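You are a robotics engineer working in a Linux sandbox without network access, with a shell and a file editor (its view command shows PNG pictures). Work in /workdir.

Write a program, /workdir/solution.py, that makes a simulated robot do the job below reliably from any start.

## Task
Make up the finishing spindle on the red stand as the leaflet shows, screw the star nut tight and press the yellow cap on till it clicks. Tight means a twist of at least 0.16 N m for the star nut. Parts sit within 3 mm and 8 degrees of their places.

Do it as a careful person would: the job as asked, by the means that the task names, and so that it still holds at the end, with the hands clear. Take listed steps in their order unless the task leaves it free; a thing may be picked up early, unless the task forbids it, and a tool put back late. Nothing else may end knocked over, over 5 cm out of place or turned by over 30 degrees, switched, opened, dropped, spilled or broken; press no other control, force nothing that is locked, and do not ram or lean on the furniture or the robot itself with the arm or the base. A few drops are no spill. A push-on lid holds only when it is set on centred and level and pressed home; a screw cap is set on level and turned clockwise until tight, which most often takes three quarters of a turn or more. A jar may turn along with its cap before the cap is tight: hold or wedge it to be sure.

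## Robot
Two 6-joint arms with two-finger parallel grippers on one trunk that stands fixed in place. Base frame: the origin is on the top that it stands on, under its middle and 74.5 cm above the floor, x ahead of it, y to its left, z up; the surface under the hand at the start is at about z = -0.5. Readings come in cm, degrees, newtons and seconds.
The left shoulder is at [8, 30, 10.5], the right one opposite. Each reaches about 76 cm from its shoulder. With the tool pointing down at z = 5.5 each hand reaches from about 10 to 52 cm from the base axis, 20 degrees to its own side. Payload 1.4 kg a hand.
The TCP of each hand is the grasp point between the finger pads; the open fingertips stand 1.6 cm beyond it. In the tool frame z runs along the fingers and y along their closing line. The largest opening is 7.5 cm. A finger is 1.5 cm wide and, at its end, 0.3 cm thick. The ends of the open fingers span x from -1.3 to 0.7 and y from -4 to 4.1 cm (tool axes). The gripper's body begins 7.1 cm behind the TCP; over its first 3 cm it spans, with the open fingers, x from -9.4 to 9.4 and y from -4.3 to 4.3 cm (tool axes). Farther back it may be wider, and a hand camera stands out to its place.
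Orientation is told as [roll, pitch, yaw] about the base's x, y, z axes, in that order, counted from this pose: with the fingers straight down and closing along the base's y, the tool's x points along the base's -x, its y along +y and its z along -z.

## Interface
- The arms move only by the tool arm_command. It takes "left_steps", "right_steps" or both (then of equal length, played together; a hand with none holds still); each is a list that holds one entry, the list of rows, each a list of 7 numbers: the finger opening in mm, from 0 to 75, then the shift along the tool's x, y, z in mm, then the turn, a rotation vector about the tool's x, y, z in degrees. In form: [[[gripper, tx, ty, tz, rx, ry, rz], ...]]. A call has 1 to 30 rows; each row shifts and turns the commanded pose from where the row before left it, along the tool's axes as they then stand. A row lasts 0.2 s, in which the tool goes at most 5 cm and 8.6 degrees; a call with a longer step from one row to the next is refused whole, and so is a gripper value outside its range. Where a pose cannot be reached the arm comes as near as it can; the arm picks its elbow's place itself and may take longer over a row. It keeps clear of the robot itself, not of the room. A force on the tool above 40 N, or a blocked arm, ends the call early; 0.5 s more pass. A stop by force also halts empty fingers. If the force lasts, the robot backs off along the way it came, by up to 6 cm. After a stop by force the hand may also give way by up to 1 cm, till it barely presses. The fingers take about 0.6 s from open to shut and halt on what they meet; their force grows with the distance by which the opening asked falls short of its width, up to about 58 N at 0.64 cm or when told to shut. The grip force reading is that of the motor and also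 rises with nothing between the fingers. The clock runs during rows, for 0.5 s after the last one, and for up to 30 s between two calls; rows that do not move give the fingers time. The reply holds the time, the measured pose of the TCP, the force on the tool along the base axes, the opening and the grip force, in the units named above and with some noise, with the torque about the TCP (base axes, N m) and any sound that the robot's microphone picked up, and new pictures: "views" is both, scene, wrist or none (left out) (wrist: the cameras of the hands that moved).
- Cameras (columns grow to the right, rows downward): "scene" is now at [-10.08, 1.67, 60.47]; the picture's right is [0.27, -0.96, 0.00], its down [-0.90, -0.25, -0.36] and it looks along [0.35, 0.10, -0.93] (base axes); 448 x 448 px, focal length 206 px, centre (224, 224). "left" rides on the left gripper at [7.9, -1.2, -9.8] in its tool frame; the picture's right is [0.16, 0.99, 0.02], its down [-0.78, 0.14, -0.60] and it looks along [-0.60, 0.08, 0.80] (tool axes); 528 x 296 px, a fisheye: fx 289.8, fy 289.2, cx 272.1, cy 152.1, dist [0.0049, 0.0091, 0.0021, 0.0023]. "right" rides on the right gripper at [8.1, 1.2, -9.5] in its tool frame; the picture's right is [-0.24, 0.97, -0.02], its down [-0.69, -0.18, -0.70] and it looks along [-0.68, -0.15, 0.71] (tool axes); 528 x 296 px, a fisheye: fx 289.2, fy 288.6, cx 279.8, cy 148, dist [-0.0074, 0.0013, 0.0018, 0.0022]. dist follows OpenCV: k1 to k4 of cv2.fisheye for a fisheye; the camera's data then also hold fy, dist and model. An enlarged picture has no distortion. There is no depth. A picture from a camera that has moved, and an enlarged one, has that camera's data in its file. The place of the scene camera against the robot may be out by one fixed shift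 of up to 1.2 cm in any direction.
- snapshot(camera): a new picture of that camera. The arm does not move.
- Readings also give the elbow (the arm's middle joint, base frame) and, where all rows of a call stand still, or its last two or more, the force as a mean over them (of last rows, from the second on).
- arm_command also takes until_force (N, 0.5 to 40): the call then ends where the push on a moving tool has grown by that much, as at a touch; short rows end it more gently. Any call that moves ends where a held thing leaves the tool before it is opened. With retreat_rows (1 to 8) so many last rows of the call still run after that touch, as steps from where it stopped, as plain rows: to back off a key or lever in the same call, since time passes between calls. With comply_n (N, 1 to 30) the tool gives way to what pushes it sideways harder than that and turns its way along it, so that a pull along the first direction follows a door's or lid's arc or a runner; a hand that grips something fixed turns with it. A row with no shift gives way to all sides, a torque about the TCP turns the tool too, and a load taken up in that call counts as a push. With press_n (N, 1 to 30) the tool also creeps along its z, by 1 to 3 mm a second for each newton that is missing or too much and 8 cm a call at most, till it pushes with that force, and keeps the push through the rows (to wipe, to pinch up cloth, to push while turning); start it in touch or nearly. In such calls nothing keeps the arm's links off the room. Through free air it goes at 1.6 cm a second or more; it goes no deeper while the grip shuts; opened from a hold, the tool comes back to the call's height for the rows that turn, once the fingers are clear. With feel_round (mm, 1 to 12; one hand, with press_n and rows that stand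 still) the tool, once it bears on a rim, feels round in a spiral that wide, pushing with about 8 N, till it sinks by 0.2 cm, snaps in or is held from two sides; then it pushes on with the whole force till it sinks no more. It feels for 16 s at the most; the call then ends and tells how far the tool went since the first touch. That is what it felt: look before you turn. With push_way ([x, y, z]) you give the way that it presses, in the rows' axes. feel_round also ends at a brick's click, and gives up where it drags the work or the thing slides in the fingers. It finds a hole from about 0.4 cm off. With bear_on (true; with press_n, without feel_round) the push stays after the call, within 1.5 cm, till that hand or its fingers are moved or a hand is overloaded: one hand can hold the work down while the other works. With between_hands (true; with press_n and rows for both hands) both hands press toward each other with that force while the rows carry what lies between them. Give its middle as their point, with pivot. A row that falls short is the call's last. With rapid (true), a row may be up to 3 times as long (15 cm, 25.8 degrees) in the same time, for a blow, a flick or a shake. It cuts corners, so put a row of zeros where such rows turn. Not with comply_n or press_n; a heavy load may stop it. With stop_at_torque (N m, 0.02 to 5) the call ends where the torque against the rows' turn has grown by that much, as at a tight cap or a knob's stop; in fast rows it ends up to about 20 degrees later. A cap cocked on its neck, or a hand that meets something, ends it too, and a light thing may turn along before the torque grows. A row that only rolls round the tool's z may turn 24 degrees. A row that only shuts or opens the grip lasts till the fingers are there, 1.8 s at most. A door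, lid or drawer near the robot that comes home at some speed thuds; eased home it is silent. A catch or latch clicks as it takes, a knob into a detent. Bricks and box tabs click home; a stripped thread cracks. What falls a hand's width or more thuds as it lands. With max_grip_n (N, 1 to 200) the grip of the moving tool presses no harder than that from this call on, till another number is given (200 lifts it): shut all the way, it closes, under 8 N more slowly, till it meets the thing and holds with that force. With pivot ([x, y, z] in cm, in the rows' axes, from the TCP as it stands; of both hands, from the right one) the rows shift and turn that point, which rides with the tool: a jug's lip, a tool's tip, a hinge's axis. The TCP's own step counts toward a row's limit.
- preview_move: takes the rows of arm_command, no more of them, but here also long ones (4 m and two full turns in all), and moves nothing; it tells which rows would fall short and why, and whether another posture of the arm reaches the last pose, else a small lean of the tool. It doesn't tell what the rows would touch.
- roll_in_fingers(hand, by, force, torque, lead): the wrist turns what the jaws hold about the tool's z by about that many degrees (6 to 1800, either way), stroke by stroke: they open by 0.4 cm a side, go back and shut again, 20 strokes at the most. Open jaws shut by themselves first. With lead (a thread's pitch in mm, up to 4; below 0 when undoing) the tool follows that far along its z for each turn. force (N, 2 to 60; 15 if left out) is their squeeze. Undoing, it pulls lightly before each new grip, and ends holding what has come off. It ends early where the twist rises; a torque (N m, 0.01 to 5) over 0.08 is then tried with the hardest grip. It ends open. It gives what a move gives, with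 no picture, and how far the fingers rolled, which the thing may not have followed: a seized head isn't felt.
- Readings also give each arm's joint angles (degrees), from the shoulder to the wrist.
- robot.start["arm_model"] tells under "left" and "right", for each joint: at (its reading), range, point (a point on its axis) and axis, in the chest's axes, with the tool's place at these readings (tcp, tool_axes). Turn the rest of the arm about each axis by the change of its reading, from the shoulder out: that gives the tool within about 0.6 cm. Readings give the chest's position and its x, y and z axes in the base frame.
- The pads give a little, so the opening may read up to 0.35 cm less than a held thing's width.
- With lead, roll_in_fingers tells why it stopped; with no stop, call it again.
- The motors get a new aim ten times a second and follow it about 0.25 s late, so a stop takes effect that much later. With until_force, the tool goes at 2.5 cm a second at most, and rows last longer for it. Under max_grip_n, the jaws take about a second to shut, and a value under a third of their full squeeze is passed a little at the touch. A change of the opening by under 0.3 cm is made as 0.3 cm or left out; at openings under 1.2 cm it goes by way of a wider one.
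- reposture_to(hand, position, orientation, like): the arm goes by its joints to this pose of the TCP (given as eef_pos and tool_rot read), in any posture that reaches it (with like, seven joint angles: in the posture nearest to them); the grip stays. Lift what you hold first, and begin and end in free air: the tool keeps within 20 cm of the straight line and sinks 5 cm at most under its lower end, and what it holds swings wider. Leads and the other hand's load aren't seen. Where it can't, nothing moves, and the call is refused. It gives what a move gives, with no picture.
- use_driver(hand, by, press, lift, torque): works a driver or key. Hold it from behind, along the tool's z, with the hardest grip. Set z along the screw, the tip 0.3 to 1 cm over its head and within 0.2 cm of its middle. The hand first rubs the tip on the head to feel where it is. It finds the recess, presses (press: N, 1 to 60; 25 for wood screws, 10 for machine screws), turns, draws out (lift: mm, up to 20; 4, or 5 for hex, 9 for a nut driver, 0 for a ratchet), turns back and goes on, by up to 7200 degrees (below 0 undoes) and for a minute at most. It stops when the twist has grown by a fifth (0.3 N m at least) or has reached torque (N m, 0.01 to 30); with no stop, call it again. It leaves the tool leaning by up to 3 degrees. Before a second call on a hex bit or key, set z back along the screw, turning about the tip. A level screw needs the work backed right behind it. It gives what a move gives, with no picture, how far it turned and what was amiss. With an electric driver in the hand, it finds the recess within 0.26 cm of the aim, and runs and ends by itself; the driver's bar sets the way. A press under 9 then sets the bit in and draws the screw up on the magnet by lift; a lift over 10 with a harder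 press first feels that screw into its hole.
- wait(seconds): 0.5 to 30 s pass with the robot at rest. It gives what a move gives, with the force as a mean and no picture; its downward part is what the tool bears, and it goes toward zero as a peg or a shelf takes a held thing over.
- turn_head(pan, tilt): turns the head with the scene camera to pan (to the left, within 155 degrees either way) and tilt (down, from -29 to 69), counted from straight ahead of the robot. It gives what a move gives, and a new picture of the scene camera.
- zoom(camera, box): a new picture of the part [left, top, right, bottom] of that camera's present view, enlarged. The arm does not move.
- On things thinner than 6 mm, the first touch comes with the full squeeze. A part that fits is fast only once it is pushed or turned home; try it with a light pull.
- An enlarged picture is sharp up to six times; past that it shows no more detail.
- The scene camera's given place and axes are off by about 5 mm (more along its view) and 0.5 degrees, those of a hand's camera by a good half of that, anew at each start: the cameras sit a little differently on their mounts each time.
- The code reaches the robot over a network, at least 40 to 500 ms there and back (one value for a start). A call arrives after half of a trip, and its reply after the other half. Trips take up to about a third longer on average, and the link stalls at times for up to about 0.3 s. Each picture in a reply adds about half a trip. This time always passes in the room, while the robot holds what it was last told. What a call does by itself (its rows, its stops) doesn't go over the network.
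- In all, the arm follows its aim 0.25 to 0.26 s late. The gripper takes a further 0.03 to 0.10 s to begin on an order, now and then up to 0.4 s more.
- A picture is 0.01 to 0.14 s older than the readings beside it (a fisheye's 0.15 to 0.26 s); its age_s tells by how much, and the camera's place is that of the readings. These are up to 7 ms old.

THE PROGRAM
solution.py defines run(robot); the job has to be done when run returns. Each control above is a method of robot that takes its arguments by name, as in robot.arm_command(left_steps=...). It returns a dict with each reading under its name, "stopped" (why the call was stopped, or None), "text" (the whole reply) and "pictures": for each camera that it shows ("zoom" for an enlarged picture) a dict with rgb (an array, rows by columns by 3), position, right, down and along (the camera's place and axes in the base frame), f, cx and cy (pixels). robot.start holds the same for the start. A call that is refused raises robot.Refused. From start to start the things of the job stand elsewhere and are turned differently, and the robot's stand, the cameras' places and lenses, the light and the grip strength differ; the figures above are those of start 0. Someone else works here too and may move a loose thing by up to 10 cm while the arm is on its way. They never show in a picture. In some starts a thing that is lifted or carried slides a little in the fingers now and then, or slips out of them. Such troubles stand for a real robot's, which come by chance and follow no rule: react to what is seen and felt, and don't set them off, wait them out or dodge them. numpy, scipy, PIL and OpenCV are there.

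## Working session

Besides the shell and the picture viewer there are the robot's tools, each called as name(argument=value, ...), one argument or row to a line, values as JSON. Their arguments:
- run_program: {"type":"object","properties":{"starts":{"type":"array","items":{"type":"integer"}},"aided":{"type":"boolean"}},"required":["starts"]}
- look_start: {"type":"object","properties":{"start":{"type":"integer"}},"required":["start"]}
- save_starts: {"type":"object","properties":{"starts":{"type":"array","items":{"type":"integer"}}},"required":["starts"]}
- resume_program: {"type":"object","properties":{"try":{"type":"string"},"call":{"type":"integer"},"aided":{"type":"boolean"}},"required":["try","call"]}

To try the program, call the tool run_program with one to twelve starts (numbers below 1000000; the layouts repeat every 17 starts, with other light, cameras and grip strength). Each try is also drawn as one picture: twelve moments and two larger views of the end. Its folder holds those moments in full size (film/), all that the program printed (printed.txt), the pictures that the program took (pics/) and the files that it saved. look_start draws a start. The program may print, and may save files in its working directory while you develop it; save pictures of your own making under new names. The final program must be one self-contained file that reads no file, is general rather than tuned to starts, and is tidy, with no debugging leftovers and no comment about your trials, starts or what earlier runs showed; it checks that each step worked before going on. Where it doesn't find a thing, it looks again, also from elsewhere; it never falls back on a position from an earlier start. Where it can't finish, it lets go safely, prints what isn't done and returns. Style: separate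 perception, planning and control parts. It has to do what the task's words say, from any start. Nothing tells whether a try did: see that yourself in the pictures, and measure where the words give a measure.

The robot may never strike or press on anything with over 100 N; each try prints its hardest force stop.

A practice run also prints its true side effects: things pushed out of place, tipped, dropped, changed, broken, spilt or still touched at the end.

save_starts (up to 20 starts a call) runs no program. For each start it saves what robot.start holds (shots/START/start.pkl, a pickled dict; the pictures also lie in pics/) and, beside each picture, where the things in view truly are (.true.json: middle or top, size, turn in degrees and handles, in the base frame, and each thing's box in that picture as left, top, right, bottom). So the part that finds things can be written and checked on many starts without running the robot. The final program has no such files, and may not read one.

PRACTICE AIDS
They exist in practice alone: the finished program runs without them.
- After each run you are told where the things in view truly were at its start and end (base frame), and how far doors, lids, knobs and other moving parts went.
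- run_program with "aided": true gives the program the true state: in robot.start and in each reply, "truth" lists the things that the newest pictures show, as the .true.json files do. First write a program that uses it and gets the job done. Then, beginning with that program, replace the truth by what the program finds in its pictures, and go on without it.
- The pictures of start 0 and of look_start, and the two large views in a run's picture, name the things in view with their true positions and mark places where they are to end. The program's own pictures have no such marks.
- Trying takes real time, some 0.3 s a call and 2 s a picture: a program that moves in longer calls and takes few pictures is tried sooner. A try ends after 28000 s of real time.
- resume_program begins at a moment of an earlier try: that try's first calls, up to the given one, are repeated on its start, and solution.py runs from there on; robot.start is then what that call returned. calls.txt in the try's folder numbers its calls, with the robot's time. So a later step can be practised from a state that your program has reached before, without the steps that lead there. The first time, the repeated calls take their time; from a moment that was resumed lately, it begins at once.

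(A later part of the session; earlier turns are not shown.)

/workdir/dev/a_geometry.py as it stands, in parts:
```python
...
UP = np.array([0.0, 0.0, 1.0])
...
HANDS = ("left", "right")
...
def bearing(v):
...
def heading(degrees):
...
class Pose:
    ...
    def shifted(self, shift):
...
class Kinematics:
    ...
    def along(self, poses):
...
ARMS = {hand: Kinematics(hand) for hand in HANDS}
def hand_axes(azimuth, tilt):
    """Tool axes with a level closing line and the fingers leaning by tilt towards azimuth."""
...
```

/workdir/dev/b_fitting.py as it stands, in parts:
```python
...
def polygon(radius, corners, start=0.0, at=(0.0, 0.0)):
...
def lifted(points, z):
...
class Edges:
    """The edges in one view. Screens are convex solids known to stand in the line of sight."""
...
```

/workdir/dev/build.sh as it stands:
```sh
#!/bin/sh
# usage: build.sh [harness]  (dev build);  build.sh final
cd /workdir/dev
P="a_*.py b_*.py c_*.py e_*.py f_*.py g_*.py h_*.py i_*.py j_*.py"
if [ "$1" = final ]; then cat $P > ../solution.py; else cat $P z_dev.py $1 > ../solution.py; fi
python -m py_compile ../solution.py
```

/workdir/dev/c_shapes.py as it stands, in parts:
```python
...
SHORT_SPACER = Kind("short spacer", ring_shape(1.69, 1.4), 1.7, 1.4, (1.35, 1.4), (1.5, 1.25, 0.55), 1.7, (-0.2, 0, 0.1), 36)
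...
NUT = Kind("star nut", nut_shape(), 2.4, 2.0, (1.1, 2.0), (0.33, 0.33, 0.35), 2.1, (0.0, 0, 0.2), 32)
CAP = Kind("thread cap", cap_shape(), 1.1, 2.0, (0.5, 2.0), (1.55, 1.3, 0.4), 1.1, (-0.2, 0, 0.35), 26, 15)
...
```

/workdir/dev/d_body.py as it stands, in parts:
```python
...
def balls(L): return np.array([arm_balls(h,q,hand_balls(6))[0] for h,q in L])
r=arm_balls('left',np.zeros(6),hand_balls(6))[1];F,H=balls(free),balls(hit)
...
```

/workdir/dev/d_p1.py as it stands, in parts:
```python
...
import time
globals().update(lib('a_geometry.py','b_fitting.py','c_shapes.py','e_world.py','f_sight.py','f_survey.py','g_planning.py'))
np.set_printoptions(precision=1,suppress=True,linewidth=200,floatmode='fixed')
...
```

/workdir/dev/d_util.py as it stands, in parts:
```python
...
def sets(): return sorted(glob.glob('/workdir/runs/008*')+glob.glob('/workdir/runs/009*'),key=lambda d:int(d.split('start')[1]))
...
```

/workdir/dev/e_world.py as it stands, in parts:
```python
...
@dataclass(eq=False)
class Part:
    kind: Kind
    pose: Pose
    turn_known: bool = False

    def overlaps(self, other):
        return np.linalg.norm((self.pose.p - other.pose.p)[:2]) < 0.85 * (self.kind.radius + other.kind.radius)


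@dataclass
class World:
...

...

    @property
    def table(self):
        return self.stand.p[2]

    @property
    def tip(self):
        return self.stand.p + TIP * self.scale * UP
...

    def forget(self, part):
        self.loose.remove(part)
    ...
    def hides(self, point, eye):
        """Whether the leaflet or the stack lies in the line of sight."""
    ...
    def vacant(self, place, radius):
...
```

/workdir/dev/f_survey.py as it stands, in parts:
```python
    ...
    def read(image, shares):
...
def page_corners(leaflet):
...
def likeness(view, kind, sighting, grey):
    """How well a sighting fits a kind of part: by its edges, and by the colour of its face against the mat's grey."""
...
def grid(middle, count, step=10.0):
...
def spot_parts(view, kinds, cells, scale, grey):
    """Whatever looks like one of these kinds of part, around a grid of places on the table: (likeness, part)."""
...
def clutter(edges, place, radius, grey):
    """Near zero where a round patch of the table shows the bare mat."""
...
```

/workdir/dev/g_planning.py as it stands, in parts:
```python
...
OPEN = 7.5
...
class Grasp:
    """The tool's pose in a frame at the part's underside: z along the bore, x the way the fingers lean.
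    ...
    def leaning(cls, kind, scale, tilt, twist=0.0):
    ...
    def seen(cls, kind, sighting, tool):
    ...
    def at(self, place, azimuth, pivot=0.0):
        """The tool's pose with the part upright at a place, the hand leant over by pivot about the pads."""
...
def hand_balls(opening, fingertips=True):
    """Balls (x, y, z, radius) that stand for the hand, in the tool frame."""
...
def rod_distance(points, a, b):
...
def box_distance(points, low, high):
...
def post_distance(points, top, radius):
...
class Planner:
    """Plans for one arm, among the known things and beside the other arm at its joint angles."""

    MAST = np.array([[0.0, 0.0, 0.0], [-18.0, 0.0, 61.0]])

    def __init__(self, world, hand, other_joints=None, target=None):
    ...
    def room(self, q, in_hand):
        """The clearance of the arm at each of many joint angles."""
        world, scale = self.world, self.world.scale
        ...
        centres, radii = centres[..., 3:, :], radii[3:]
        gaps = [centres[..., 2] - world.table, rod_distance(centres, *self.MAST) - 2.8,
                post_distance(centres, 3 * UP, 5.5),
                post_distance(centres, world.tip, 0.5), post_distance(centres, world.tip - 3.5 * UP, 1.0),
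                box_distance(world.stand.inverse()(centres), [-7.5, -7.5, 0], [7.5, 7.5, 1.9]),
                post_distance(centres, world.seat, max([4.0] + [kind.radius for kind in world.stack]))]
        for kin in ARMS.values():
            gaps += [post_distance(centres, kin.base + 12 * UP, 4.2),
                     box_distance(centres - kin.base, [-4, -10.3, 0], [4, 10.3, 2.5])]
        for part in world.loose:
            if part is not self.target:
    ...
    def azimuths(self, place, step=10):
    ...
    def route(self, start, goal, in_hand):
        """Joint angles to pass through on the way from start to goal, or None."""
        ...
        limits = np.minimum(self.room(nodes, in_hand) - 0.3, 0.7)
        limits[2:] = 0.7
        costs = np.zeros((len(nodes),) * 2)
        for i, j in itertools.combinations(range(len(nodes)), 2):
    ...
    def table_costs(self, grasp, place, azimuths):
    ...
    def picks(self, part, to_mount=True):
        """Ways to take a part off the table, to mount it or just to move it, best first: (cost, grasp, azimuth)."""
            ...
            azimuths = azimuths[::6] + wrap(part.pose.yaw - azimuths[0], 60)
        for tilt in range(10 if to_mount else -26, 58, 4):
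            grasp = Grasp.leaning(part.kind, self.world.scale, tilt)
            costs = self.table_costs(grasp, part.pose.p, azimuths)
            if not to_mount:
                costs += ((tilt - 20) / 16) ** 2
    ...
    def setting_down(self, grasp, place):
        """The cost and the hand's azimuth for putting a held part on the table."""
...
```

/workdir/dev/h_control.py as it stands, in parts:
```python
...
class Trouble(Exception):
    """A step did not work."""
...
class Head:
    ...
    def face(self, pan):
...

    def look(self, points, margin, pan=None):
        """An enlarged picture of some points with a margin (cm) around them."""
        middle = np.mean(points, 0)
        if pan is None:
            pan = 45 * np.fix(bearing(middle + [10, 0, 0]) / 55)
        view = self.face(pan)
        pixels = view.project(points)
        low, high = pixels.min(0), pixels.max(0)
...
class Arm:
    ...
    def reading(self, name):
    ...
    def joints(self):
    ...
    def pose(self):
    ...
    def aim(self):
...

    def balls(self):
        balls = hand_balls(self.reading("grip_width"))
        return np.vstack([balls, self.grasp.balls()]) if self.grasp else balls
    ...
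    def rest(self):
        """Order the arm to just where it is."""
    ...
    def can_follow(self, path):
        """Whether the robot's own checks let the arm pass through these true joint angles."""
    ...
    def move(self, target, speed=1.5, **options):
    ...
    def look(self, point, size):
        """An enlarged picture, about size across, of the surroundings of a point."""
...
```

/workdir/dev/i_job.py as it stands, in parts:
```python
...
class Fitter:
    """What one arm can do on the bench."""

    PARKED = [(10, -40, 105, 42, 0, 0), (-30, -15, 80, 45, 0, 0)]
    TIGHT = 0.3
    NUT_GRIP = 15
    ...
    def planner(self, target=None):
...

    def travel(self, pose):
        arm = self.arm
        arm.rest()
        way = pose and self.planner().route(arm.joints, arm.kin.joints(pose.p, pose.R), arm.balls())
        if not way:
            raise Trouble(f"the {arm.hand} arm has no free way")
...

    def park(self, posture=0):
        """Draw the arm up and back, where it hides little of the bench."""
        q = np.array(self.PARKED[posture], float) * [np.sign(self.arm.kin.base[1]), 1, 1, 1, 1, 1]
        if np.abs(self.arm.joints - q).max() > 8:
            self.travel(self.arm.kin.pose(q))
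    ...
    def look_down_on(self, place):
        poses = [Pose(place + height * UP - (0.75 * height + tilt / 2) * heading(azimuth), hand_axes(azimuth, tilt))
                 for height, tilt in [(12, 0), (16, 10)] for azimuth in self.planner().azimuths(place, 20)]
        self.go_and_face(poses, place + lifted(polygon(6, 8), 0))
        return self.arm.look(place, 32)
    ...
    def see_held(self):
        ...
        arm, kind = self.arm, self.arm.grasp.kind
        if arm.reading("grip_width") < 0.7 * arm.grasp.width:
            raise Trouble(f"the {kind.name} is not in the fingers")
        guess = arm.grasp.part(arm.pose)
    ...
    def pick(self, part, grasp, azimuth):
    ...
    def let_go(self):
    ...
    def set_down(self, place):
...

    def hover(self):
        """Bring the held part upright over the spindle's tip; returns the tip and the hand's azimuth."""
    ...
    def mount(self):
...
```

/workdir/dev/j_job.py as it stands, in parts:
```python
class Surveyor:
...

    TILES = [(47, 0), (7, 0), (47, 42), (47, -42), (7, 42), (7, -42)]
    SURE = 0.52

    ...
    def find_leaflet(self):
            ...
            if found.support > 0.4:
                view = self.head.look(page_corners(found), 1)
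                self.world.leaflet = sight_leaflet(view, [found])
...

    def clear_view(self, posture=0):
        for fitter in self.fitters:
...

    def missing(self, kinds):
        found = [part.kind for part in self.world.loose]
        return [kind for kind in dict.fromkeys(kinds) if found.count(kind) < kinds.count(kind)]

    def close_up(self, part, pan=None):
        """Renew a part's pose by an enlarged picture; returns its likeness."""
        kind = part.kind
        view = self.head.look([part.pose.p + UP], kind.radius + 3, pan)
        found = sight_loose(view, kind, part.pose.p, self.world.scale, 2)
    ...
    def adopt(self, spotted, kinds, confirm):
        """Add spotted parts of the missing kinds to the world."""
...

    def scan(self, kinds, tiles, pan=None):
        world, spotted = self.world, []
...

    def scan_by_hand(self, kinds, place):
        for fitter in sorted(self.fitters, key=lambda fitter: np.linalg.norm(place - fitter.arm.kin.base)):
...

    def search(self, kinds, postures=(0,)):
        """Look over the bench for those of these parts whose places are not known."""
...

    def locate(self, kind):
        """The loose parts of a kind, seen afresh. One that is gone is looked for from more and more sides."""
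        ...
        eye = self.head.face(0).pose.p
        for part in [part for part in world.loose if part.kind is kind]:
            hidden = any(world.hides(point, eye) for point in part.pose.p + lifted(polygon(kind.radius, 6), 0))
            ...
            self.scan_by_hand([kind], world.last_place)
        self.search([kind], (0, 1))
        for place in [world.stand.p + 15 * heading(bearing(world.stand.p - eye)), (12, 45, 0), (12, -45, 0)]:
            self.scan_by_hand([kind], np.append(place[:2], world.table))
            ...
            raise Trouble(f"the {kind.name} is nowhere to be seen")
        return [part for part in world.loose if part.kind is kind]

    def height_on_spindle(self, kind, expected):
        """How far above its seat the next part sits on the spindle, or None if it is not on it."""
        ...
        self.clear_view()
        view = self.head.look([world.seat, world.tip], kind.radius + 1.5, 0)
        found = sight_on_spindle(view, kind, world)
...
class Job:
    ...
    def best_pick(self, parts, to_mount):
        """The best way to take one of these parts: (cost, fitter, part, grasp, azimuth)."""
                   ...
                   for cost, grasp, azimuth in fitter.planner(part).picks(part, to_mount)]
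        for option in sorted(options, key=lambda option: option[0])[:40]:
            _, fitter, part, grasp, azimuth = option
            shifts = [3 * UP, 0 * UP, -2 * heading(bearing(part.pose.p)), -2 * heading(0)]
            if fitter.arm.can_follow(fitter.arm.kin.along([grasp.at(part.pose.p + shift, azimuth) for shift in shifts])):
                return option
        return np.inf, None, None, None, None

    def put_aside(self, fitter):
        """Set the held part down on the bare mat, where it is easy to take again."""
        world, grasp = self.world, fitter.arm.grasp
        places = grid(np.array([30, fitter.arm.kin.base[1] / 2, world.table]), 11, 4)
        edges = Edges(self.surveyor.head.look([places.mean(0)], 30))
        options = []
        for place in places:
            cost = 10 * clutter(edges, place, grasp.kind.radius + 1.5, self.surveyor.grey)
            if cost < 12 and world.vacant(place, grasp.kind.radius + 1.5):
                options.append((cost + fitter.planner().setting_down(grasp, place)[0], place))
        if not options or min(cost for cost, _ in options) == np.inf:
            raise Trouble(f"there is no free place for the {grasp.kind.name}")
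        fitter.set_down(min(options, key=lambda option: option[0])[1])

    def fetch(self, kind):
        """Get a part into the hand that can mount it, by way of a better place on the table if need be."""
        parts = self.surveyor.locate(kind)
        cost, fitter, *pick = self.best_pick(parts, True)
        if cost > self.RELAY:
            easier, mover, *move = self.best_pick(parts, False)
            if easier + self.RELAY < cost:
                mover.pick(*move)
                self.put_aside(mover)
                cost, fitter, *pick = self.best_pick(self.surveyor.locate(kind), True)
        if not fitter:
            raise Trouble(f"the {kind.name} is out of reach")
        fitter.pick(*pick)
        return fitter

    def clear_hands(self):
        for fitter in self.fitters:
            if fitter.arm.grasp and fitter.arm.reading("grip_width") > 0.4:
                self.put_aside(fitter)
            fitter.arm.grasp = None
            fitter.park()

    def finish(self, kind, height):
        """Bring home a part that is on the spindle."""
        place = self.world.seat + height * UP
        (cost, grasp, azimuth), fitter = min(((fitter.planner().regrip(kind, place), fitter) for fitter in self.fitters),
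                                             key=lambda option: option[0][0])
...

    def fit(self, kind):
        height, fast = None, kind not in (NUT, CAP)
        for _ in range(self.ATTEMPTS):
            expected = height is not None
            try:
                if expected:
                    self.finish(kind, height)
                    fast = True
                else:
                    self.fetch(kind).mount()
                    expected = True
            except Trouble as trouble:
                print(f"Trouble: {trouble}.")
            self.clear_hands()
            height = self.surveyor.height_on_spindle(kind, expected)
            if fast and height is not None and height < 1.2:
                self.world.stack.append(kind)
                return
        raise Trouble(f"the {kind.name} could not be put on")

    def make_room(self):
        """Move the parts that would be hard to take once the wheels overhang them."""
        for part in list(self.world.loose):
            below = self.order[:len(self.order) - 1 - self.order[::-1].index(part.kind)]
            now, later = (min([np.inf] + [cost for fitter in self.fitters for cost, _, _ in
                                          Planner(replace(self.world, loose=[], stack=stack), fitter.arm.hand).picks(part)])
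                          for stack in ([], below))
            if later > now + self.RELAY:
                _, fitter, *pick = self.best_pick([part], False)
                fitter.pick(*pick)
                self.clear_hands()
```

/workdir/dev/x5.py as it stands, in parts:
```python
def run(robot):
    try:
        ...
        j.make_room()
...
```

```bash
cd /workdir/dev && cat > d_body2.py <<'E'
from d_body import *
from scipy.optimize import minimize
last=[];allhit=[]
for hand,poses,t in O:
    m=re.search(r'\(row (\d+): ([^;]*);',t);q=ARMS[hand].along([Pose(*p) for p in poses])
    if m and 'body' in m[2]:
        allhit.append((hand,q[int(m[1])-1]))
        if int(m[1])>8: last.append((hand,(q[int(m[1])-1]+q[int(m[1])-2])/2))
B=balls(last)
def g(v,c): return (np.minimum(rod_distance(c,np.array([v[0],0,0]),np.array([v[1],0,61]))-v[2],post_distance(c,v[3]*UP,v[4]))-r).min(1)
f=lambda v:np.minimum(np.abs(g(v,B)),2).mean()
v=minimize(f,[0,-18,4,4,6.5],method='Powell').x;print(v,np.percentile(g(v,B),[0,2,10,50,90,98,100]))
A=balls(allhit);ga=g(v,A)
for i in np.flatnonzero(ga>1.5):
    c=A[i][3:];d=[(np.minimum(post_distance(c,k.base+12*UP,4.2),99)-r[3:]).min() for k in ARMS.values()]+[(box_distance(c-k.base,[-4,-10.3,0],[4,10.3,2.5])-r[3:]).min() for k in ARMS.values()]
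    print(allhit[i][0],'%.1f'%ga[i],np.array(d),allhit[i][1])
c=F[:,3:];print('free', [np.sort((post_distance(c,k.base+12*UP,4.2)-r[3:]).min(1))[:3] for k in ARMS.values()],[np.sort((box_distance(c-k.base,[-4,-10.3,0],[4,10.3,2.5])-r[3:]).min(1))[:3] for k in ARMS.values()])
E
python d_body2.py
```

```text
Counter({("the arm would meet the robot's body", False): 245, ("the arm would meet the robot's body", True): 151, ('the arm would meet the other arm', False): 36, 'every row is in reach': 7, ('the arm would meet the other arm', True): 1})
[  3.1 -11.3   1.0   6.5   5.5] [-2.0 -1.3 -0.7  0.0  1.0  3.1  9.3]
left 6.2 [ 4.5 35.8  0.4 30.9] [-131.7  -20.9  142.0   68.7  -29.5  -94.2]
left 10.1 [-1.7 41.6  1.7 35.7] [-149.1  -47.1  157.6   49.9  -12.2  -30.7]
left 6.3 [ 1.1 35.5  6.0 30.9] [-123.1  -39.0  147.4   37.2   10.5   11.9]
left 11.2 [ 1.2 38.7 -0.1 33.3] [-73.7 -42.3 149.6  65.2  -6.7 -41.7]
left 3.5 [10.0 31.3  7.8 27.6] [-113.9  -13.7  122.7   67.5   -4.0  -43.0]
left 8.8 [ 3.9 34.6  4.2 30.5] [-81.1 -28.8 135.5  67.6   2.1  19.5]
left 12.7 [ 2.2 44.1  2.2 38.3] [-161.2  -39.6  154.6   57.5  -19.7  -68.6]
left 12.8 [ 0.9 39.4  3.8 35.3] [-57.9 -46.2 142.7  67.5  13.7  33.4]
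left 4.3 [ 9.4  5.8 15.4  0.2] [-81.7  46.2  63.9  63.3  -9.2 -54.1]
left 9.5 [ 4.3 32.1 -1.4 26.3] [-68.0 -32.0 161.2   9.8 -19.4 -21.0]
left 9.8 [ 1.9 37.9  4.7 33.7] [-119.0  -42.1  140.9   64.9    4.9   16.2]
left 9.1 [ 1.2 37.3  1.3 32.5] [-83.3 -39.0 145.5  69.2   6.6  48.3]
left 5.9 [ 3.0 32.7  1.4 27.4] [-79.6 -20.3 139.9  59.1   1.2  32.9]
left 7.4 [ 3.9 34.9  8.1 32.0] [-110.1  -37.7  133.8   64.5    5.4   12.1]
left 15.5 [ 1.2 38.0  6.2 33.0] [-35.5 -33.5 147.4  42.1  15.6  25.7]
left 9.9 [ 1.9 38.7  3.4 34.2] [-123.6  -35.1  139.5   76.5  -10.7  -81.3]
left 5.5 [ 2.7 33.5  5.1 28.7] [-117.7  -21.2  134.9   61.4    0.7    5.8]
left 8.7 [ 5.3 30.2  1.0 25.1] [-64.0 -33.3 157.1  10.6  -5.2  -5.1]
left 2.2 [ 9.6  5.5 17.3  0.2] [-89.7  34.5  88.9  34.8 -35.9 -55.8]
left 11.1 [ 3.0 36.2  3.0 31.5] [-60.3 -28.2 137.9  65.8   0.9   8.3]
left 7.5 [ 9.4  2.2 15.7 -1.0] [-77.4  44.5  69.8  42.4  33.9  43.5]
left 10.2 [ 1.9 38.5  3.9 34.2] [-114.1  -43.2  141.7   68.4    7.9   25.6]
left 2.1 [10.1 28.1 14.5 24.7] [-111.0  -13.7  115.0   72.3  -37.2  -79.6]
left 13.8 [-1.1 43.0 -0.0 38.2] [-137.8  -65.7  154.6   71.3  -17.4  -39.8]
left 11.7 [ 4.1 37.7 -0.1 32.1] [-39.9 -25.7 149.9  60.6  29.6  99.6]
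left 6.6 [ 1.9 33.8  1.0 29.1] [-86.6 -31.3 143.5  60.2  -7.3 -38.0]
left 12.9 [-1.1 44.4  1.4 38.5] [-163.6  -55.0  159.2   56.4  -14.9  -36.2]
left 6.1 [-0.2 35.0  5.0 31.2] [-88.3 -47.8 149.3  52.0  33.9  39.9]
left 10.7 [-2.9 38.2  1.8 33.5] [-81.6 -59.1 155.2  58.5 -13.2 -25.8]
left 11.5 [ 2.7 39.7  1.6 33.6] [-80.1 -45.4 157.8  53.7 -27.7 -62.0]
left 11.0 [-0.3 35.5  5.7 31.8] [-65.5 -44.5 144.1  55.5  -0.8  -1.9]
left 4.4 [ 2.2 34.4 -1.3 28.6] [-94.7 -23.8 148.7  54.9   0.2  39.4]
left 12.1 [ 1.1 40.1 -0.8 34.0] [-63.9 -39.0 154.4  59.2  -5.1 -42.9]
left 7.8 [-0.4 33.5  4.1 27.8] [-61.1 -25.8 149.2  40.8   4.6  15.9]
left 13.1 [ 4.2 38.2  6.2 35.0] [-67.0 -43.2 136.1  71.9   5.5  12.6]
left 1.6 [ 9.4  3.5 15.6  0.7] [-90.4  45.0  70.1  52.7  39.0  71.0]
left 2.0 [ 9.9 31.0 13.0 29.1] [-112.8  -16.1  114.0   71.3    5.1   24.9]
left 8.9 [ 1.9 39.5  1.0 34.2] [-130.6  -32.1  146.0   60.4   -4.8  -39.6]
left 11.5 [-0.7 35.2  5.7 30.7] [-63.5 -51.7 151.1  38.9  -7.3  -8.1]
right 9.2 [32.4  0.5 29.1  7.4] [ 68.4 -40.5 145.0  41.2   6.0   8.8]
right 2.5 [31.8  9.2 29.0 13.9] [112.6 -21.2 118.1  64.5  -9.6 -26.4]
right 7.4 [37.8 -1.7 32.0 -1.3] [ 85.1 -33.1 153.1  59.6   0.2  20.1]
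right 6.6 [33.3  2.3 29.1  4.0] [106.1 -28.9 137.7  62.0  -3.0 -14.2]
right 8.4 [37.9  3.1 32.9  1.2] [133.2 -34.2 144.7  66.6  23.0  70.9]
right 5.4 [35.3  3.5 30.1 -0.1] [102.3 -31.3 145.7  61.7   4.7  50.7]
right 2.5 [ 1.9  9.6 -0.8 17.5] [87.3 33.1 88.6 25.5 -6.4 -7.6]
right 7.0 [35.4  0.5 32.2  9.8] [103.8 -48.6 140.7  54.3 -15.9 -17.8]
right 10.2 [37.3  1.2 33.4  4.0] [ 95.8 -46.0 142.6  64.5   4.2  10.8]
right 2.8 [28.3 10.1 25.0 14.1] [107.1 -13.0 114.2  75.2  36.5  83.9]
right 7.9 [35.6 -0.1 30.4  0.6] [ 89.8 -46.9 158.2  48.1  18.6  40.4]
right 17.6 [41.8  3.6 38.0  7.0] [ 38.0 -45.6 136.7  68.9  -3.7  -5.8]
right 7.2 [33.9  3.7 29.8  3.1] [ 96.3 -30.2 138.1  66.6  -5.4 -36.3]
right 2.0 [ 3.4  9.6  1.5 17.4] [84.9 33.6 86.7 36.4 -1.5 -3.5]
right 2.3 [29.5  5.1 25.8  9.1] [111.4 -15.9 127.5  59.6   0.4   2.3]
right 16.9 [40.9  4.4 37.3  6.6] [ 43.0 -45.0 135.7  73.1  -5.8 -12.3]
right 10.4 [38.9  1.5 35.9  8.4] [129.9 -52.0 139.6  59.7   6.6   8.7]
right 14.5 [39.1  1.7 33.9  5.6] [ 29.3 -49.4 151.0  42.7 -32.6 -37.0]
right 2.5 [30.7 10.0 26.8 13.7] [103.9 -15.6 114.3  69.9 -22.8 -62.4]
right 10.3 [35.1 -0.6 29.4  2.5] [ 65.9 -38.2 156.5  36.1  12.1  23.7]
right 12.4 [34.4  2.7 28.7  1.0] [ 54.8 -29.5 155.7  20.0   7.2  10.6]
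right 6.7 [38.3  2.0 32.2  1.0] [112.6 -35.8 153.1  53.3  -9.7 -45.4]
right 16.2 [39.4 -0.6 33.9  5.0] [ 39.6 -29.8 143.1  53.6  -2.5  -8.4]
right 5.0 [ 0.8  9.5 -1.3 16.7] [ 84.6  38.3  80.9  31.5 -11.0 -18.8]
right 13.2 [40.4 -1.6 36.2  2.2] [102.5 -61.6 152.0  72.2  34.8  52.0]
right 13.1 [38.2  2.5 35.2  6.4] [ 74.2 -48.3 137.6  74.8 -23.1 -36.9]
right 10.1 [36.1  4.2 32.9  6.0] [ 79.5 -37.1 135.1  68.7  -2.9  -7.1]
right 9.8 [33.5  3.0 30.3  7.1] [ 71.5 -33.5 135.4  61.3  -0.5   0.1]
right 4.0 [32.2  9.9 28.4 14.7] [111.5 -16.8 115.7  66.4 -23.8 -56.8]
right 4.0 [ 2.2  9.6  1.1 17.1] [85.4 35.7 78.0 42.5 -5.3 -7.1]
right 13.7 [40.2 -0.3 35.4  1.5] [ 39.1 -37.1 146.4  78.1 -27.3 -90.6]
right 9.6 [35.1 -1.6 30.9  3.2] [ 73.9 -45.2 148.8  54.7 -17.3 -30.6]
right 3.6 [ 3.4  9.5  1.3 16.8] [84.6 37.8 79.7 35.4 20.3 28.7]
right 5.2 [33.9  0.6 29.7  3.9] [ 87.5 -43.6 151.9  47.8 -31.2 -41.1]
right 8.0 [32.9  1.3 29.2  4.2] [ 94.3 -33.6 139.5  59.9  -6.6 -19.9]
right 14.5 [39.5  1.9 35.4  3.7] [ 34.2 -39.4 145.1  76.7 -39.6 -80.3]
right 4.5 [32.2  0.6 28.2  7.8] [111.1 -31.5 140.2  50.2  -7.2 -14.6]
right 2.0 [ 2.3  9.5  0.3 16.1] [90.2 41.9 78.6 34.8 40.7 54.9]
right 8.9 [30.9  2.8 25.3  2.3] [ 61.8 -25.2 151.6  24.8   0.4   0.7]
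right 14.8 [41.4  1.9 36.9  3.9] [ 42.6 -44.2 141.8  72.7 -19.2 -52.9]
right 7.6 [ 2.0  9.6  0.1 17.4] [79.1 33.4 92.5 13.6 -8.3 -7.3]
free [array([-1.3, -1.1,  0.0]), array([-0.7, -0.4, -0.1])] [array([1.0, 1.0, 1.4]), array([0.0, 0.4, 0.6])]
```

```bash
cd /workdir/dev && cat > ed.py <<'E'
def sub(f,*pairs):
    s=open('/workdir/dev/'+f).read()
    for a,b in zip(pairs[::2],pairs[1::2]):
        assert s.count(a)==1,(f,s.count(a),a[:60]);s=s.replace(a,b)
    open('/workdir/dev/'+f,'w').write(s)
def between(f,a,b,new):
    s=open('/workdir/dev/'+f).read();assert s.count(a)==1,(f,a);i=s.index(a);j=s.index(b,i+len(a)) if b else len(s)
    open('/workdir/dev/'+f,'w').write(s[:i]+new+s[j:])
E
cat > /tmp/e1.py <<'E'
import sys;sys.path.insert(0,'/workdir/dev')
from ed import *
sub('e_world.py','''class Part:
    kind: Kind
    pose: Pose
    turn_known: bool = False
''','''class Part:
    """A loose part. Its lookout is the parked arms' swing and the head's pan with which it can be seen."""

    kind: Kind
    pose: Pose
    lookout: tuple = (0, 0)
    turn_known: bool = False
    approaches: list = field(default_factory=list)
''')
sub('g_planning.py','''    MAST = np.array([[0.0, 0.0, 0.0], [-18.0, 0.0, 61.0]])
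''','''    MAST = np.array([[1.0, 0.0, 0.0], [-16.0, 0.0, 61.0]])
    BODY_MARGIN = 1.0
''','''        gaps = [centres[..., 2] - world.table, rod_distance(centres, *self.MAST) - 2.8,
                post_distance(centres, 3 * UP, 5.5),
                post_distance(centres, world.tip, 0.5)''','''        body = [rod_distance(centres, *self.MAST) - 2.5, post_distance(centres, 4 * UP, 5.5)]
        for kin in ARMS.values():
            body += [post_distance(centres, kin.base + 12 * UP, 4.5),
                     box_distance(centres - kin.base, [-4, -10.3, 0], [4, 10.3, 2.5])]
        gaps = [np.min(body, 0) - self.BODY_MARGIN, centres[..., 2] - world.table,
                post_distance(centres, world.tip, 0.5)''','''        for kin in ARMS.values():
            gaps += [post_distance(centres, kin.base + 12 * UP, 4.2),
                     box_distance(centres - kin.base, [-4, -10.3, 0], [4, 10.3, 2.5])]
''','','''        limits[2:] = 0.7
''','''        limits[1], limits[2:] = max(limits[1], -0.3), 0.7
''','''        for tilt in range(10 if to_mount else -26, 58, 4):
            grasp = Grasp.leaning(part.kind, self.world.scale, tilt)
            costs = self.table_costs(grasp, part.pose.p, azimuths)
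''','''        repeats = sum((hand == self.hand) * (np.abs(azimuths - azimuth) < 25) for hand, azimuth in part.approaches)
        for tilt in range(10 if to_mount else -26, 58, 4):
            grasp = Grasp.leaning(part.kind, self.world.scale, tilt)
            costs = self.table_costs(grasp, part.pose.p, azimuths) + 4 * repeats
''')
sub('h_control.py','''    def look(self, points, margin, pan=None):
        """An enlarged picture of some points with a margin (cm) around them."""
        middle = np.mean(points, 0)
        if pan is None:
            pan = 45 * np.fix(bearing(middle + [10, 0, 0]) / 55)
        view = self.face(pan)
''','''    def look(self, points, margin, pan=0):
        """An enlarged picture of some points with a margin (cm) around them."""
        view, middle = self.face(pan), np.mean(points, 0)
''')
sub('i_job.py','''    PARKED = [(10, -40, 105, 42, 0, 0), (-30, -15, 80, 45, 0, 0)]
''','''    PARKED = (10, -40, 105, 42, 0, 0)
''','''    def travel(self, pose):
        arm = self.arm
        arm.rest()
        way = pose and self.planner().route(arm.joints, arm.kin.joints(pose.p, pose.R), arm.balls())
''','''    def way_to(self, pose):
        arm = self.arm
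        return pose and self.planner().route(arm.joints, arm.kin.joints(pose.p, pose.R), arm.balls())

    def can_take(self, part, grasp, azimuth):
        """Whether the robot's own checks let the hand get at a part, also if it lies a little elsewhere."""
        shifts = [5 * UP, 0 * UP, *lifted(polygon(1.5, 4, bearing(part.pose.p)), 0)]
        poses = [grasp.at(part.pose.p + shift, azimuth) for shift in shifts]
        way = self.way_to(poses[0])
        legs = [np.linspace(a, b, 24 // len(way)) for a, b in itertools.pairwise([self.arm.joints] + (way or []))]
        return bool(way) and self.arm.can_follow(np.vstack(legs + [self.arm.kin.along(poses)]))

    def travel(self, pose):
        arm = self.arm
        arm.rest()
        way = self.way_to(pose)
''','''    def park(self, posture=0):
        """Draw the arm up and back, where it hides little of the bench."""
        q = np.array(self.PARKED[posture], float) * [np.sign(self.arm.kin.base[1]), 1, 1, 1, 1, 1]
''','''    def park(self, swing=0):
        """Draw the arm up and back, where it hides little of the bench; swing turns it outwards."""
        q = np.array(self.PARKED, float)
        q[0] = (q[0] + swing) * np.sign(self.arm.kin.base[1])
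''','''        poses = [Pose(place + height * UP - (0.75 * height + tilt / 2) * heading(azimuth), hand_axes(azimuth, tilt))
                 for height, tilt in [(12, 0), (16, 10)] for azimuth in self.planner().azimuths(place, 20)]
''','''        poses = [Pose(place, hand_axes(azimuth, tilt)) @ Pose(np.array([distance / 2 - 3, 0, -distance]))
                 for distance, tilt in [(22, 15), (17, 5), (13, -5)] for azimuth in self.planner().azimuths(place, 20)]
        self.arm.opening = OPEN
''')
sub('j_job.py','''    TILES = [(47, 0), (7, 0), (47, 42), (47, -42), (7, 42), (7, -42)]
''','''    TILES = {0: [(47, 0), (7, 0), (47, 42), (47, -42), (12, 44), (12, -44)], 25: [(28, 62)], -25: [(28, -62)],
             90: [(-3, 0), (5, 46)], -90: [(-3, 0), (5, -46)]}
''','''self.head.look(page_corners(found), 1)''','''self.head.look(page_corners(found), 1, pan)''',
'''kind.radius + 1.5, 0)''','''kind.radius + 1.5)''')
between('j_job.py','    def clear_view','    def missing','''    def clear_view(self, swing=0):
        for fitter in self.fitters:
            fitter.park(swing)

''')
sub('j_job.py','''    def close_up(self, part, pan=None):
        """Renew a part's pose by an enlarged picture; returns its likeness."""
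        kind = part.kind
''','''    def close_up(self, part):
        """Renew a part's pose by an enlarged picture; returns its likeness."""
        kind, (swing, pan) = part.kind, part.lookout
        self.clear_view(swing)
''')
between('j_job.py','    def scan(self','    def scan_by_hand','''    def scan(self, kinds, tiles, swing=0, pan=0):
        world, spotted = self.world, []
        for x, y in tiles if self.missing(kinds) else ():
            self.clear_view(swing)
            cells = grid(np.array([x, y, world.table]), 5)
            view = self.head.look([cells.mean(0)], 28, pan)
            spotted += [(score, replace(part, lookout=(swing, pan)))
                        for score, part in spot_parts(view, self.missing(kinds), cells, world.scale, self.grey)
                        if not world.hides(part.pose.p, view.pose.p)]
        self.adopt(spotted, kinds, lambda score, part: self.close_up(part) > self.SURE)

''')
between('j_job.py','    def search(self','    def locate','''    def search(self, kinds):
        """Look over the bench for those of these parts whose places are not known, past the arms on either side."""
        for swing, (pan, tiles) in itertools.product((0, -50, 35), self.TILES.items()):
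            with suppress(Trouble):
                self.scan(kinds, tiles, swing, pan)

''')
sub('j_job.py','self.search([kind], (0, 1))','self.search([kind])','(12, 45, 0), (12, -45, 0)','(14, 46), (14, -46)',
'''        for option in sorted(options, key=lambda option: option[0])[:40]:
            _, fitter, part, grasp, azimuth = option
            shifts = [3 * UP, 0 * UP, -2 * heading(bearing(part.pose.p)), -2 * heading(0)]
            if fitter.arm.can_follow(fitter.arm.kin.along([grasp.at(part.pose.p + shift, azimuth) for shift in shifts])):
                return option
''','''        for cost, fitter, *pick in sorted(options, key=lambda option: option[0])[:30]:
            if fitter.can_take(*pick):
                return cost, fitter, *pick
''')
E
python /tmp/e1.py && ./build.sh x5.py && time python d_p3.py; grep -v preview ../runs/031_start0/log.txt | grep -v "^    sight\|^    cal\|^  [lr] " | head -24 | cut -c1-150
```

```text
0 fl:L7/t38 sc:L8/t34 sh:L18/t26[L4/t-2] br:L6/t50 lo:L3/t34 ca:L9/t34 fl:L4/t34 st:NONE[NONE] th:L1/t30
1 fl:L5/t38 sc:L3/t38 sh:R7/t38 br:R2/t38 lo:L3/t38 ca:L25/t30[L4/t6] fl:R0/t34 st:L0/t34 th:L1/t34
2 fl:R14/t42[L0/t18] sc:R17/t46[R0/t18] sh:R14/t42[R0/t18] br:R10/t46 lo:R4/t42 ca:R5/t46 fl:R13/t46[L1/t34] st:R4/t38 th:R4/t38
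3 fl:R6/t38 sc:R5/t42 sh:L5/t34 br:L7/t42 lo:L4/t34 ca:R2/t42 fl:L3/t38 st:R1/t38 th:L1/t34
4 fl:L12/t46[R0/t18] sc:R11/t46 sh:R11/t42 br:L9/t50 lo:L9/t46 ca:R7/t46 fl:R0/t38 st:R2/t38 th:R3/t38
5 fl:L5/t38 sc:L3/t42 sh:L3/t38 br:R4/t38 lo:R3/t34 ca:L3/t42 fl:L2/t38 st:R1/t34 th:R2/t30
6 fl:L5/t38 sc:R9/t42 sh:L3/t38 br:R3/t42 lo:L3/t38 ca:R2/t42 fl:L2/t42 st:L1/t38 th:R3/t38
7 fl:L10/t38 sc:L7/t42 sh:R3/t38 br:L4/t42 lo:L2/t38 ca:L2/t42 fl:R1/t38 st:R1/t38 th:L3/t34
8 fl:L6/t38 sc:R4/t38 sh:NONE[R15/t-18] br:L5/t38 lo:R3/t34 ca:R1/t38 fl:R0/t34 st:L9/t42 th:R1/t34
9 fl:R7/t34 sc:R3/t38 sh:R8/t34 br:L3/t38 lo:L4/t34 ca:R1/t38 fl:L5/t42 st:L1/t34 th:L8/t42
11 fl:L5/t38 sc:R6/t38 sh:L9/t38 br:L2/t38 lo:L3/t38 ca:R3/t38 fl:R4/t34 st:L2/t34 th:L3/t34
12 fl:L5/t38 sc:R3/t38 sh:R4/t34 br:L2/t38 lo:L6/t38 ca:R1/t38 fl:R1/t34 st:R8/t38 th:L2/t34
13 fl:L10/t42 sc:L22/t42[R0/t18] sh:L5/t42 br:L4/t46 lo:L3/t42 ca:R9/t46 fl:R1/t38 st:R2/t38 th:L8/t42
14 fl:L6/t38 sc:L3/t38 sh:L4/t38 br:L2/t38 lo:L3/t38 ca:R1/t38 fl:R0/t34 st:L1/t34 th:L2/t34
15 fl:R7/t38 sc:L5/t38 sh:R3/t38 br:R8/t50 lo:R8/t42 ca:R1/t38 fl:R4/t38 st:L0/t34 th:L1/t34
16 fl:R9/t38 sc:R8/t42 sh:NONE[R3/t6] br:L7/t50 lo:R4/t34 ca:R2/t42 fl:R4/t38 st:R0/t34 th:R1/t34
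[31.57 13.59 -0.49] 95.74 0.94 [40.22 -4.12 -0.49] 0.63 ['fla', 'sco', 'sho', 'bri', 'lon', 'cal', 'fla', 'sta', 'thr'] ['left']
   close_up scouring drum [-1.25 17.1  -0.49] yaw 5 like 0.88
   close_up bristle wheel [70.43 25.58 -0.45] yaw 38 like 0.69
   close_up long spacer [29.84 30.68 -0.5 ] yaw 0 like 0.90
   close_up short spacer [ 9.07 14.27 -0.49] yaw 0 like 0.87
   close_up flange [45.47 36.72 -0.47] yaw 60 like 0.87
   close_up flange [42.42  2.54 -0.47] yaw 0 like 0.87
   close_up thread cap [22.65  3.23 -0.5 ] yaw 60 like 0.83
   close_up star nut [32.97  2.31 -0.48] yaw 2 like 0.76
   close_up calico mop [-12.63  -0.73  -0.51] yaw 50 like 0.79
MISSING [] t 32.9
===== flange t33
CHECKPOINT 31
   close_up flange [45.45 36.72 -0.46] yaw 60 like 0.87
   close_up flange [42.4   2.55 -0.46] yaw 0 like 0.86
   best_pick True 6.95 left [45.45 36.72 -0.46] tilt 38.0 az -10.33
    held tilt 37.6 twist 0.0 tip [-0.06 -0.01  0.06] roll -0.2
    held tilt 37.6 twist 0.0 tip [-0.06 -0.02  0.05] roll -0.2
    held tilt 37.6 twist 0.0 tip [-0.07 -0.02  0.06] roll -0.2
   on_spindle flange 0.38
===== scouring drum t120
CHECKPOINT 80
   close_up scouring drum [-2.45 17.89 -0.2 ] yaw 5 like 0.88
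   best_pick True
real	1m27.389s
user	1m27.384s
sys	0m0.142s
```

```bash
cd /workdir/dev && cat > /tmp/e1.py <<'E'
import sys;sys.path.insert(0,'/workdir/dev')
from ed import *
sub('g_planning.py','''        gaps = [np.min(body, 0) - self.BODY_MARGIN, centres''','''        body = np.min(body, 0)
        gaps = [body - np.clip(body - 0.5, 0, 3) / 2.5, centres''','''    BODY_MARGIN = 1.0
''','','''"""The clearance of the arm at each of many joint angles."""''','''"""The clearance of the arm at each of many joint angles. The robot shies from its own body, so that counts less."""''')
between('j_job.py','    def make_room',None,'''    def make_room(self):
        """Move the parts that would be hard to take once the wheels overhang them."""
        for part in list(self.world.loose):
            below = self.order[:len(self.order) - 1 - self.order[::-1].index(part.kind)]
            now, later = (min([np.inf] + [cost for fitter in self.fitters for cost, _, _ in
                                          Planner(replace(self.world, loose=[], stack=stack), fitter.arm.hand).picks(part, False)])
                          for stack in ([], below))
            if later > now + self.RELAY:
                _, fitter, *pick = self.best_pick([part], False)
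                fitter.pick(*pick)
                self.clear_hands()
''')
E
python /tmp/e1.py; cat > d_p5.py <<'E'
from d_p1 import *
import sys
for n,k in [(0,NUT),(0,SHORT_SPACER),(8,SHORT_SPACER),(16,SHORT_SPACER)]:
    d=[d for d in sets() if d.endswith('start%d'%n)][0];w=world(d);p=[p for p in w.loose if p.kind is k][0];print(n,k.name,p.pose.p,'stand',w.stand.p)
    for stack in ([],K[:K.index(k)]):
        w2=replace(w,stack=stack,loose=[x for x in w.loose if x.kind not in stack])
        print('  ',len(stack),[[(h[0],round(c),round(g.tilt),round(a)) for c,g,a in Planner(w2,h,None,p).picks(p,m)[:1]] for m in (True,False) for h in HANDS])
E
python d_p5.py
```

```text
0 star nut [32.1  2.6 -0.5] stand [31.6 13.6 -0.5]
   0 [[], [], [('l', 1, 22, -58)], [('r', 3, 22, 2)]]
   7 [[], [], [], []]
0 short spacer [ 8.1 14.9 -0.5] stand [31.6 13.6 -0.5]
   0 [[('l', 17, 30, -122)], [('r', 10, 42, 107)], [('l', 5, 2, -42)], [('r', 3, 38, 107)]]
   2 [[('l', 13, 30, -122)], [('r', 4, 42, 107)], [('l', 4, -2, -122)], [('r', 2, 22, 97)]]
8 short spacer [ 13.4 -23.6  -0.5] stand [26.3 -7.5 -0.5]
   0 [[('l', 15, 38, -142)], [], [('l', 10, 38, -142)], [('r', 15, -18, -29)]]
   2 [[], [], [], [('r', 15, -18, -29)]]
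16 short spacer [ 37.7 -18.4  -0.5] stand [ 28.4 -18.6  -0.5]
   0 [[('l', 14, 46, -77)], [('r', 14, 38, 50)], [('l', 4, 30, -57)], [('r', 2, 18, 30)]]
   2 [[], [], [], [('r', 3, 6, 40)]]
```

View /workdir/start0/pics/000_scene.png

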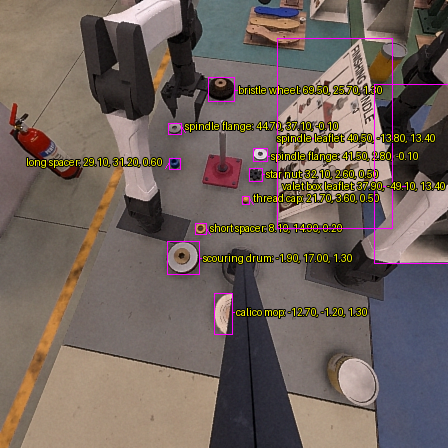

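```bash
cd /workdir/dev && cat > /tmp/e1.py <<'E'
import sys;sys.path.insert(0,'/workdir/dev')
from ed import *
sub('h_control.py','''    def balls(self):
        balls = hand_balls(self.reading''','''    @property
    def holding(self):
        return bool(self.grasp) and self.reading("grip_width") > 0.7 * self.grasp.width

    def balls(self):
        balls = hand_balls(self.reading''')
sub('i_job.py','''        if arm.reading("grip_width") < 0.7 * arm.grasp.width:
''','''        if not arm.holding:
''','''    def hover(self):''','''    def come_clear(self):
        """After a mishap, rise off the table or the spindle. Fingers that have lost their part open first."""
        arm, world = self.arm, self.world
        if arm.grasp and not arm.holding:
            self.let_go()
        at_spindle = np.linalg.norm((arm.pose.p - world.tip)[:2]) < 3
        rise = (world.tip[2] + 3 if at_spindle else world.table + 6) + 3 * arm.holding - arm.pose.p[2]
        if rise > 1:
            arm.rest()
            arm.move(arm.aim.shifted(rise * UP))

    def put_down_here(self):
        """Lower the held part until it meets something, and let go."""
        arm = self.arm
        with suppress(Trouble):
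            arm.rest()
            arm.move(arm.aim.shifted((self.world.table - arm.grasp.part(arm.pose).pose.p[2]) * UP), 0.5, until_force=8)
        self.let_go()
        arm.move(arm.aim.shifted(5 * UP))

    def hover(self):''')
between('j_job.py','    def put_aside','    def finish','''    def put_aside(self, fitter):
        """Set the held part down on the bare mat, where it is easy to take again even beside the full stack."""
        world, grasp, kind = self.world, fitter.arm.grasp, fitter.arm.grasp.kind
        now, later = fitter.planner(), Planner(replace(world, stack=self.order), fitter.arm.hand)
        usual = Grasp.leaning(kind, world.scale, kind.tilt + 4)
        places = grid(np.array([32, fitter.arm.kin.base[1] * 0.7, world.table]), 13, 4)
        edges = Edges(self.surveyor.head.look(places, 6))
        options = [(30 + now.setting_down(grasp, world.last_place)[0], world.last_place)]
        for place in places:
            cost = 10 * clutter(edges, place, kind.radius + 1.5, self.surveyor.grey)
            if cost < 12 and world.vacant(place, kind.radius + 2.5):
                options.append((cost + now.setting_down(grasp, place)[0] + later.setting_down(usual, place)[0], place))
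        cost, place = min(options, key=lambda option: option[0])
        if cost == np.inf:
            raise Trouble(f"there is no free place for the {kind.name}")
        fitter.set_down(place)

    def relay(self, parts, cost):
        """If mounting one of these parts from where it lies costs much more than moving it, move it."""
        easier, fitter, *pick = self.best_pick(parts if cost > self.RELAY else [], False)
        worthwhile = easier + self.RELAY < cost
        if worthwhile:
            fitter.pick(*pick)
            self.put_aside(fitter)
        return worthwhile

    def make_room(self, kind, stack):
        """Move a part that would be hard to take once this stack overhangs it."""
        later = [Planner(replace(self.world, loose=[], stack=stack), fitter.arm.hand) for fitter in self.fitters]
        for attempt in range(3):
            with self.recovering():
                for part in self.surveyor.locate(kind) if attempt else self.world.parts(kind):
                    self.relay([part], min([np.inf] + [cost for planner in later for cost, _, _ in planner.picks(part)]))
                return

    def fetch(self, kind):
        """Get a part into the hand that can mount it, by way of a better place on the table if need be."""
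        parts = self.surveyor.locate(kind)
        cost, fitter, *pick = self.best_pick(parts, True)
        if self.relay(parts, cost):
            cost, fitter, *pick = self.best_pick(self.surveyor.locate(kind), True)
        if not fitter:
            raise Trouble(f"the {kind.name} is out of reach")
        fitter.pick(*pick)
        return fitter

    @contextmanager
    def recovering(self):
        """Should a step fail, get the hands clear and empty, so that it can be tried again."""
        try:
            yield
        except Trouble as trouble:
            print(f"Setback: {trouble}.")
            for fitter in 2 * self.fitters:
                with suppress(Trouble):
                    fitter.come_clear()
                with suppress(Trouble):
                    if fitter.arm.holding:
                        self.put_aside(fitter)
            for fitter in self.fitters:
                if fitter.arm.holding:
                    fitter.put_down_here()

''')
between('j_job.py','    def fit(self',None,'''    def fit(self, kind):
        """Put the next part on the spindle, and see that it sits on its seat and is fast."""
        height, fast = None, kind not in (NUT, CAP)
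        for _ in range(self.ATTEMPTS):
            expected = height is not None
            with self.recovering():
                if expected:
                    self.finish(kind, height)
                    fast = True
                else:
                    self.fetch(kind).mount()
                    expected = True
            height = self.surveyor.height_on_spindle(kind, expected)
            if fast and height is not None and height < 1.2:
                self.world.stack.append(kind)
                return
        raise Trouble(f"the {kind.name} could not be put on")

    def work(self):
        try:
            self.surveyor.search(self.order)
            for step, kind in enumerate(self.order[2:], 2):
                self.make_room(kind, self.order[:step])
            for kind in self.order:
                self.fit(kind)
        except Trouble as trouble:
            left = ", ".join(kind.name for kind in self.order[len(self.world.stack):])
            raise Trouble(f"{trouble}; still to be fitted: {left}") from trouble


def run(robot):
    try:
        Job(robot).work()
    except Trouble as trouble:
        print(f"The spindle is not made up: {trouble}.")
    else:
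        print("The spindle is made up: the star nut is tight and the cap has clicked.")
''')
sub('e_world.py','''    def forget(self, part):''','''    def parts(self, kind):
        return [part for part in self.loose if part.kind is kind]

    def forget(self, part):''')
sub('j_job.py','''        for part in [part for part in world.loose if part.kind is kind]:''','''        for part in world.parts(kind):''',
'''        return [part for part in world.loose if part.kind is kind]''','''        return world.parts(kind)''',
'''        found = [part.kind for part in self.world.loose]
        return [kind for kind in dict.fromkeys(kinds) if found.count(kind) < kinds.count(kind)]''','''        return [kind for kind in dict.fromkeys(kinds) if len(self.world.parts(kind)) < kinds.count(kind)]''')
E
python /tmp/e1.py; cat > x5.py <<'E'
@hook(Job,'work')
def _(o,j):
    w=j.world;log(w.stand.p,w.stand.yaw,w.scale,w.leaflet.pose.p,w.leaflet.support,''.join(k.name[:2] for k in j.order),[f.arm.hand for f in j.fitters])
    try: o(j)
    finally: checkpoint(j)
@hook(Fitter,'set_down')
def _(o,s,p): log('   set_down',s.arm.grasp.kind.name,p);o(s,p)
@hook(Fitter,'look_down_on')
def _(o,s,p): log('   hand scan',p);return o(s,p)
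@hook(None,'run')
def _(o,robot):
    try: o(robot)
    except Exception: log(traceback.format_exc())
E
./build.sh x5.py
```

```text
(no output)
```

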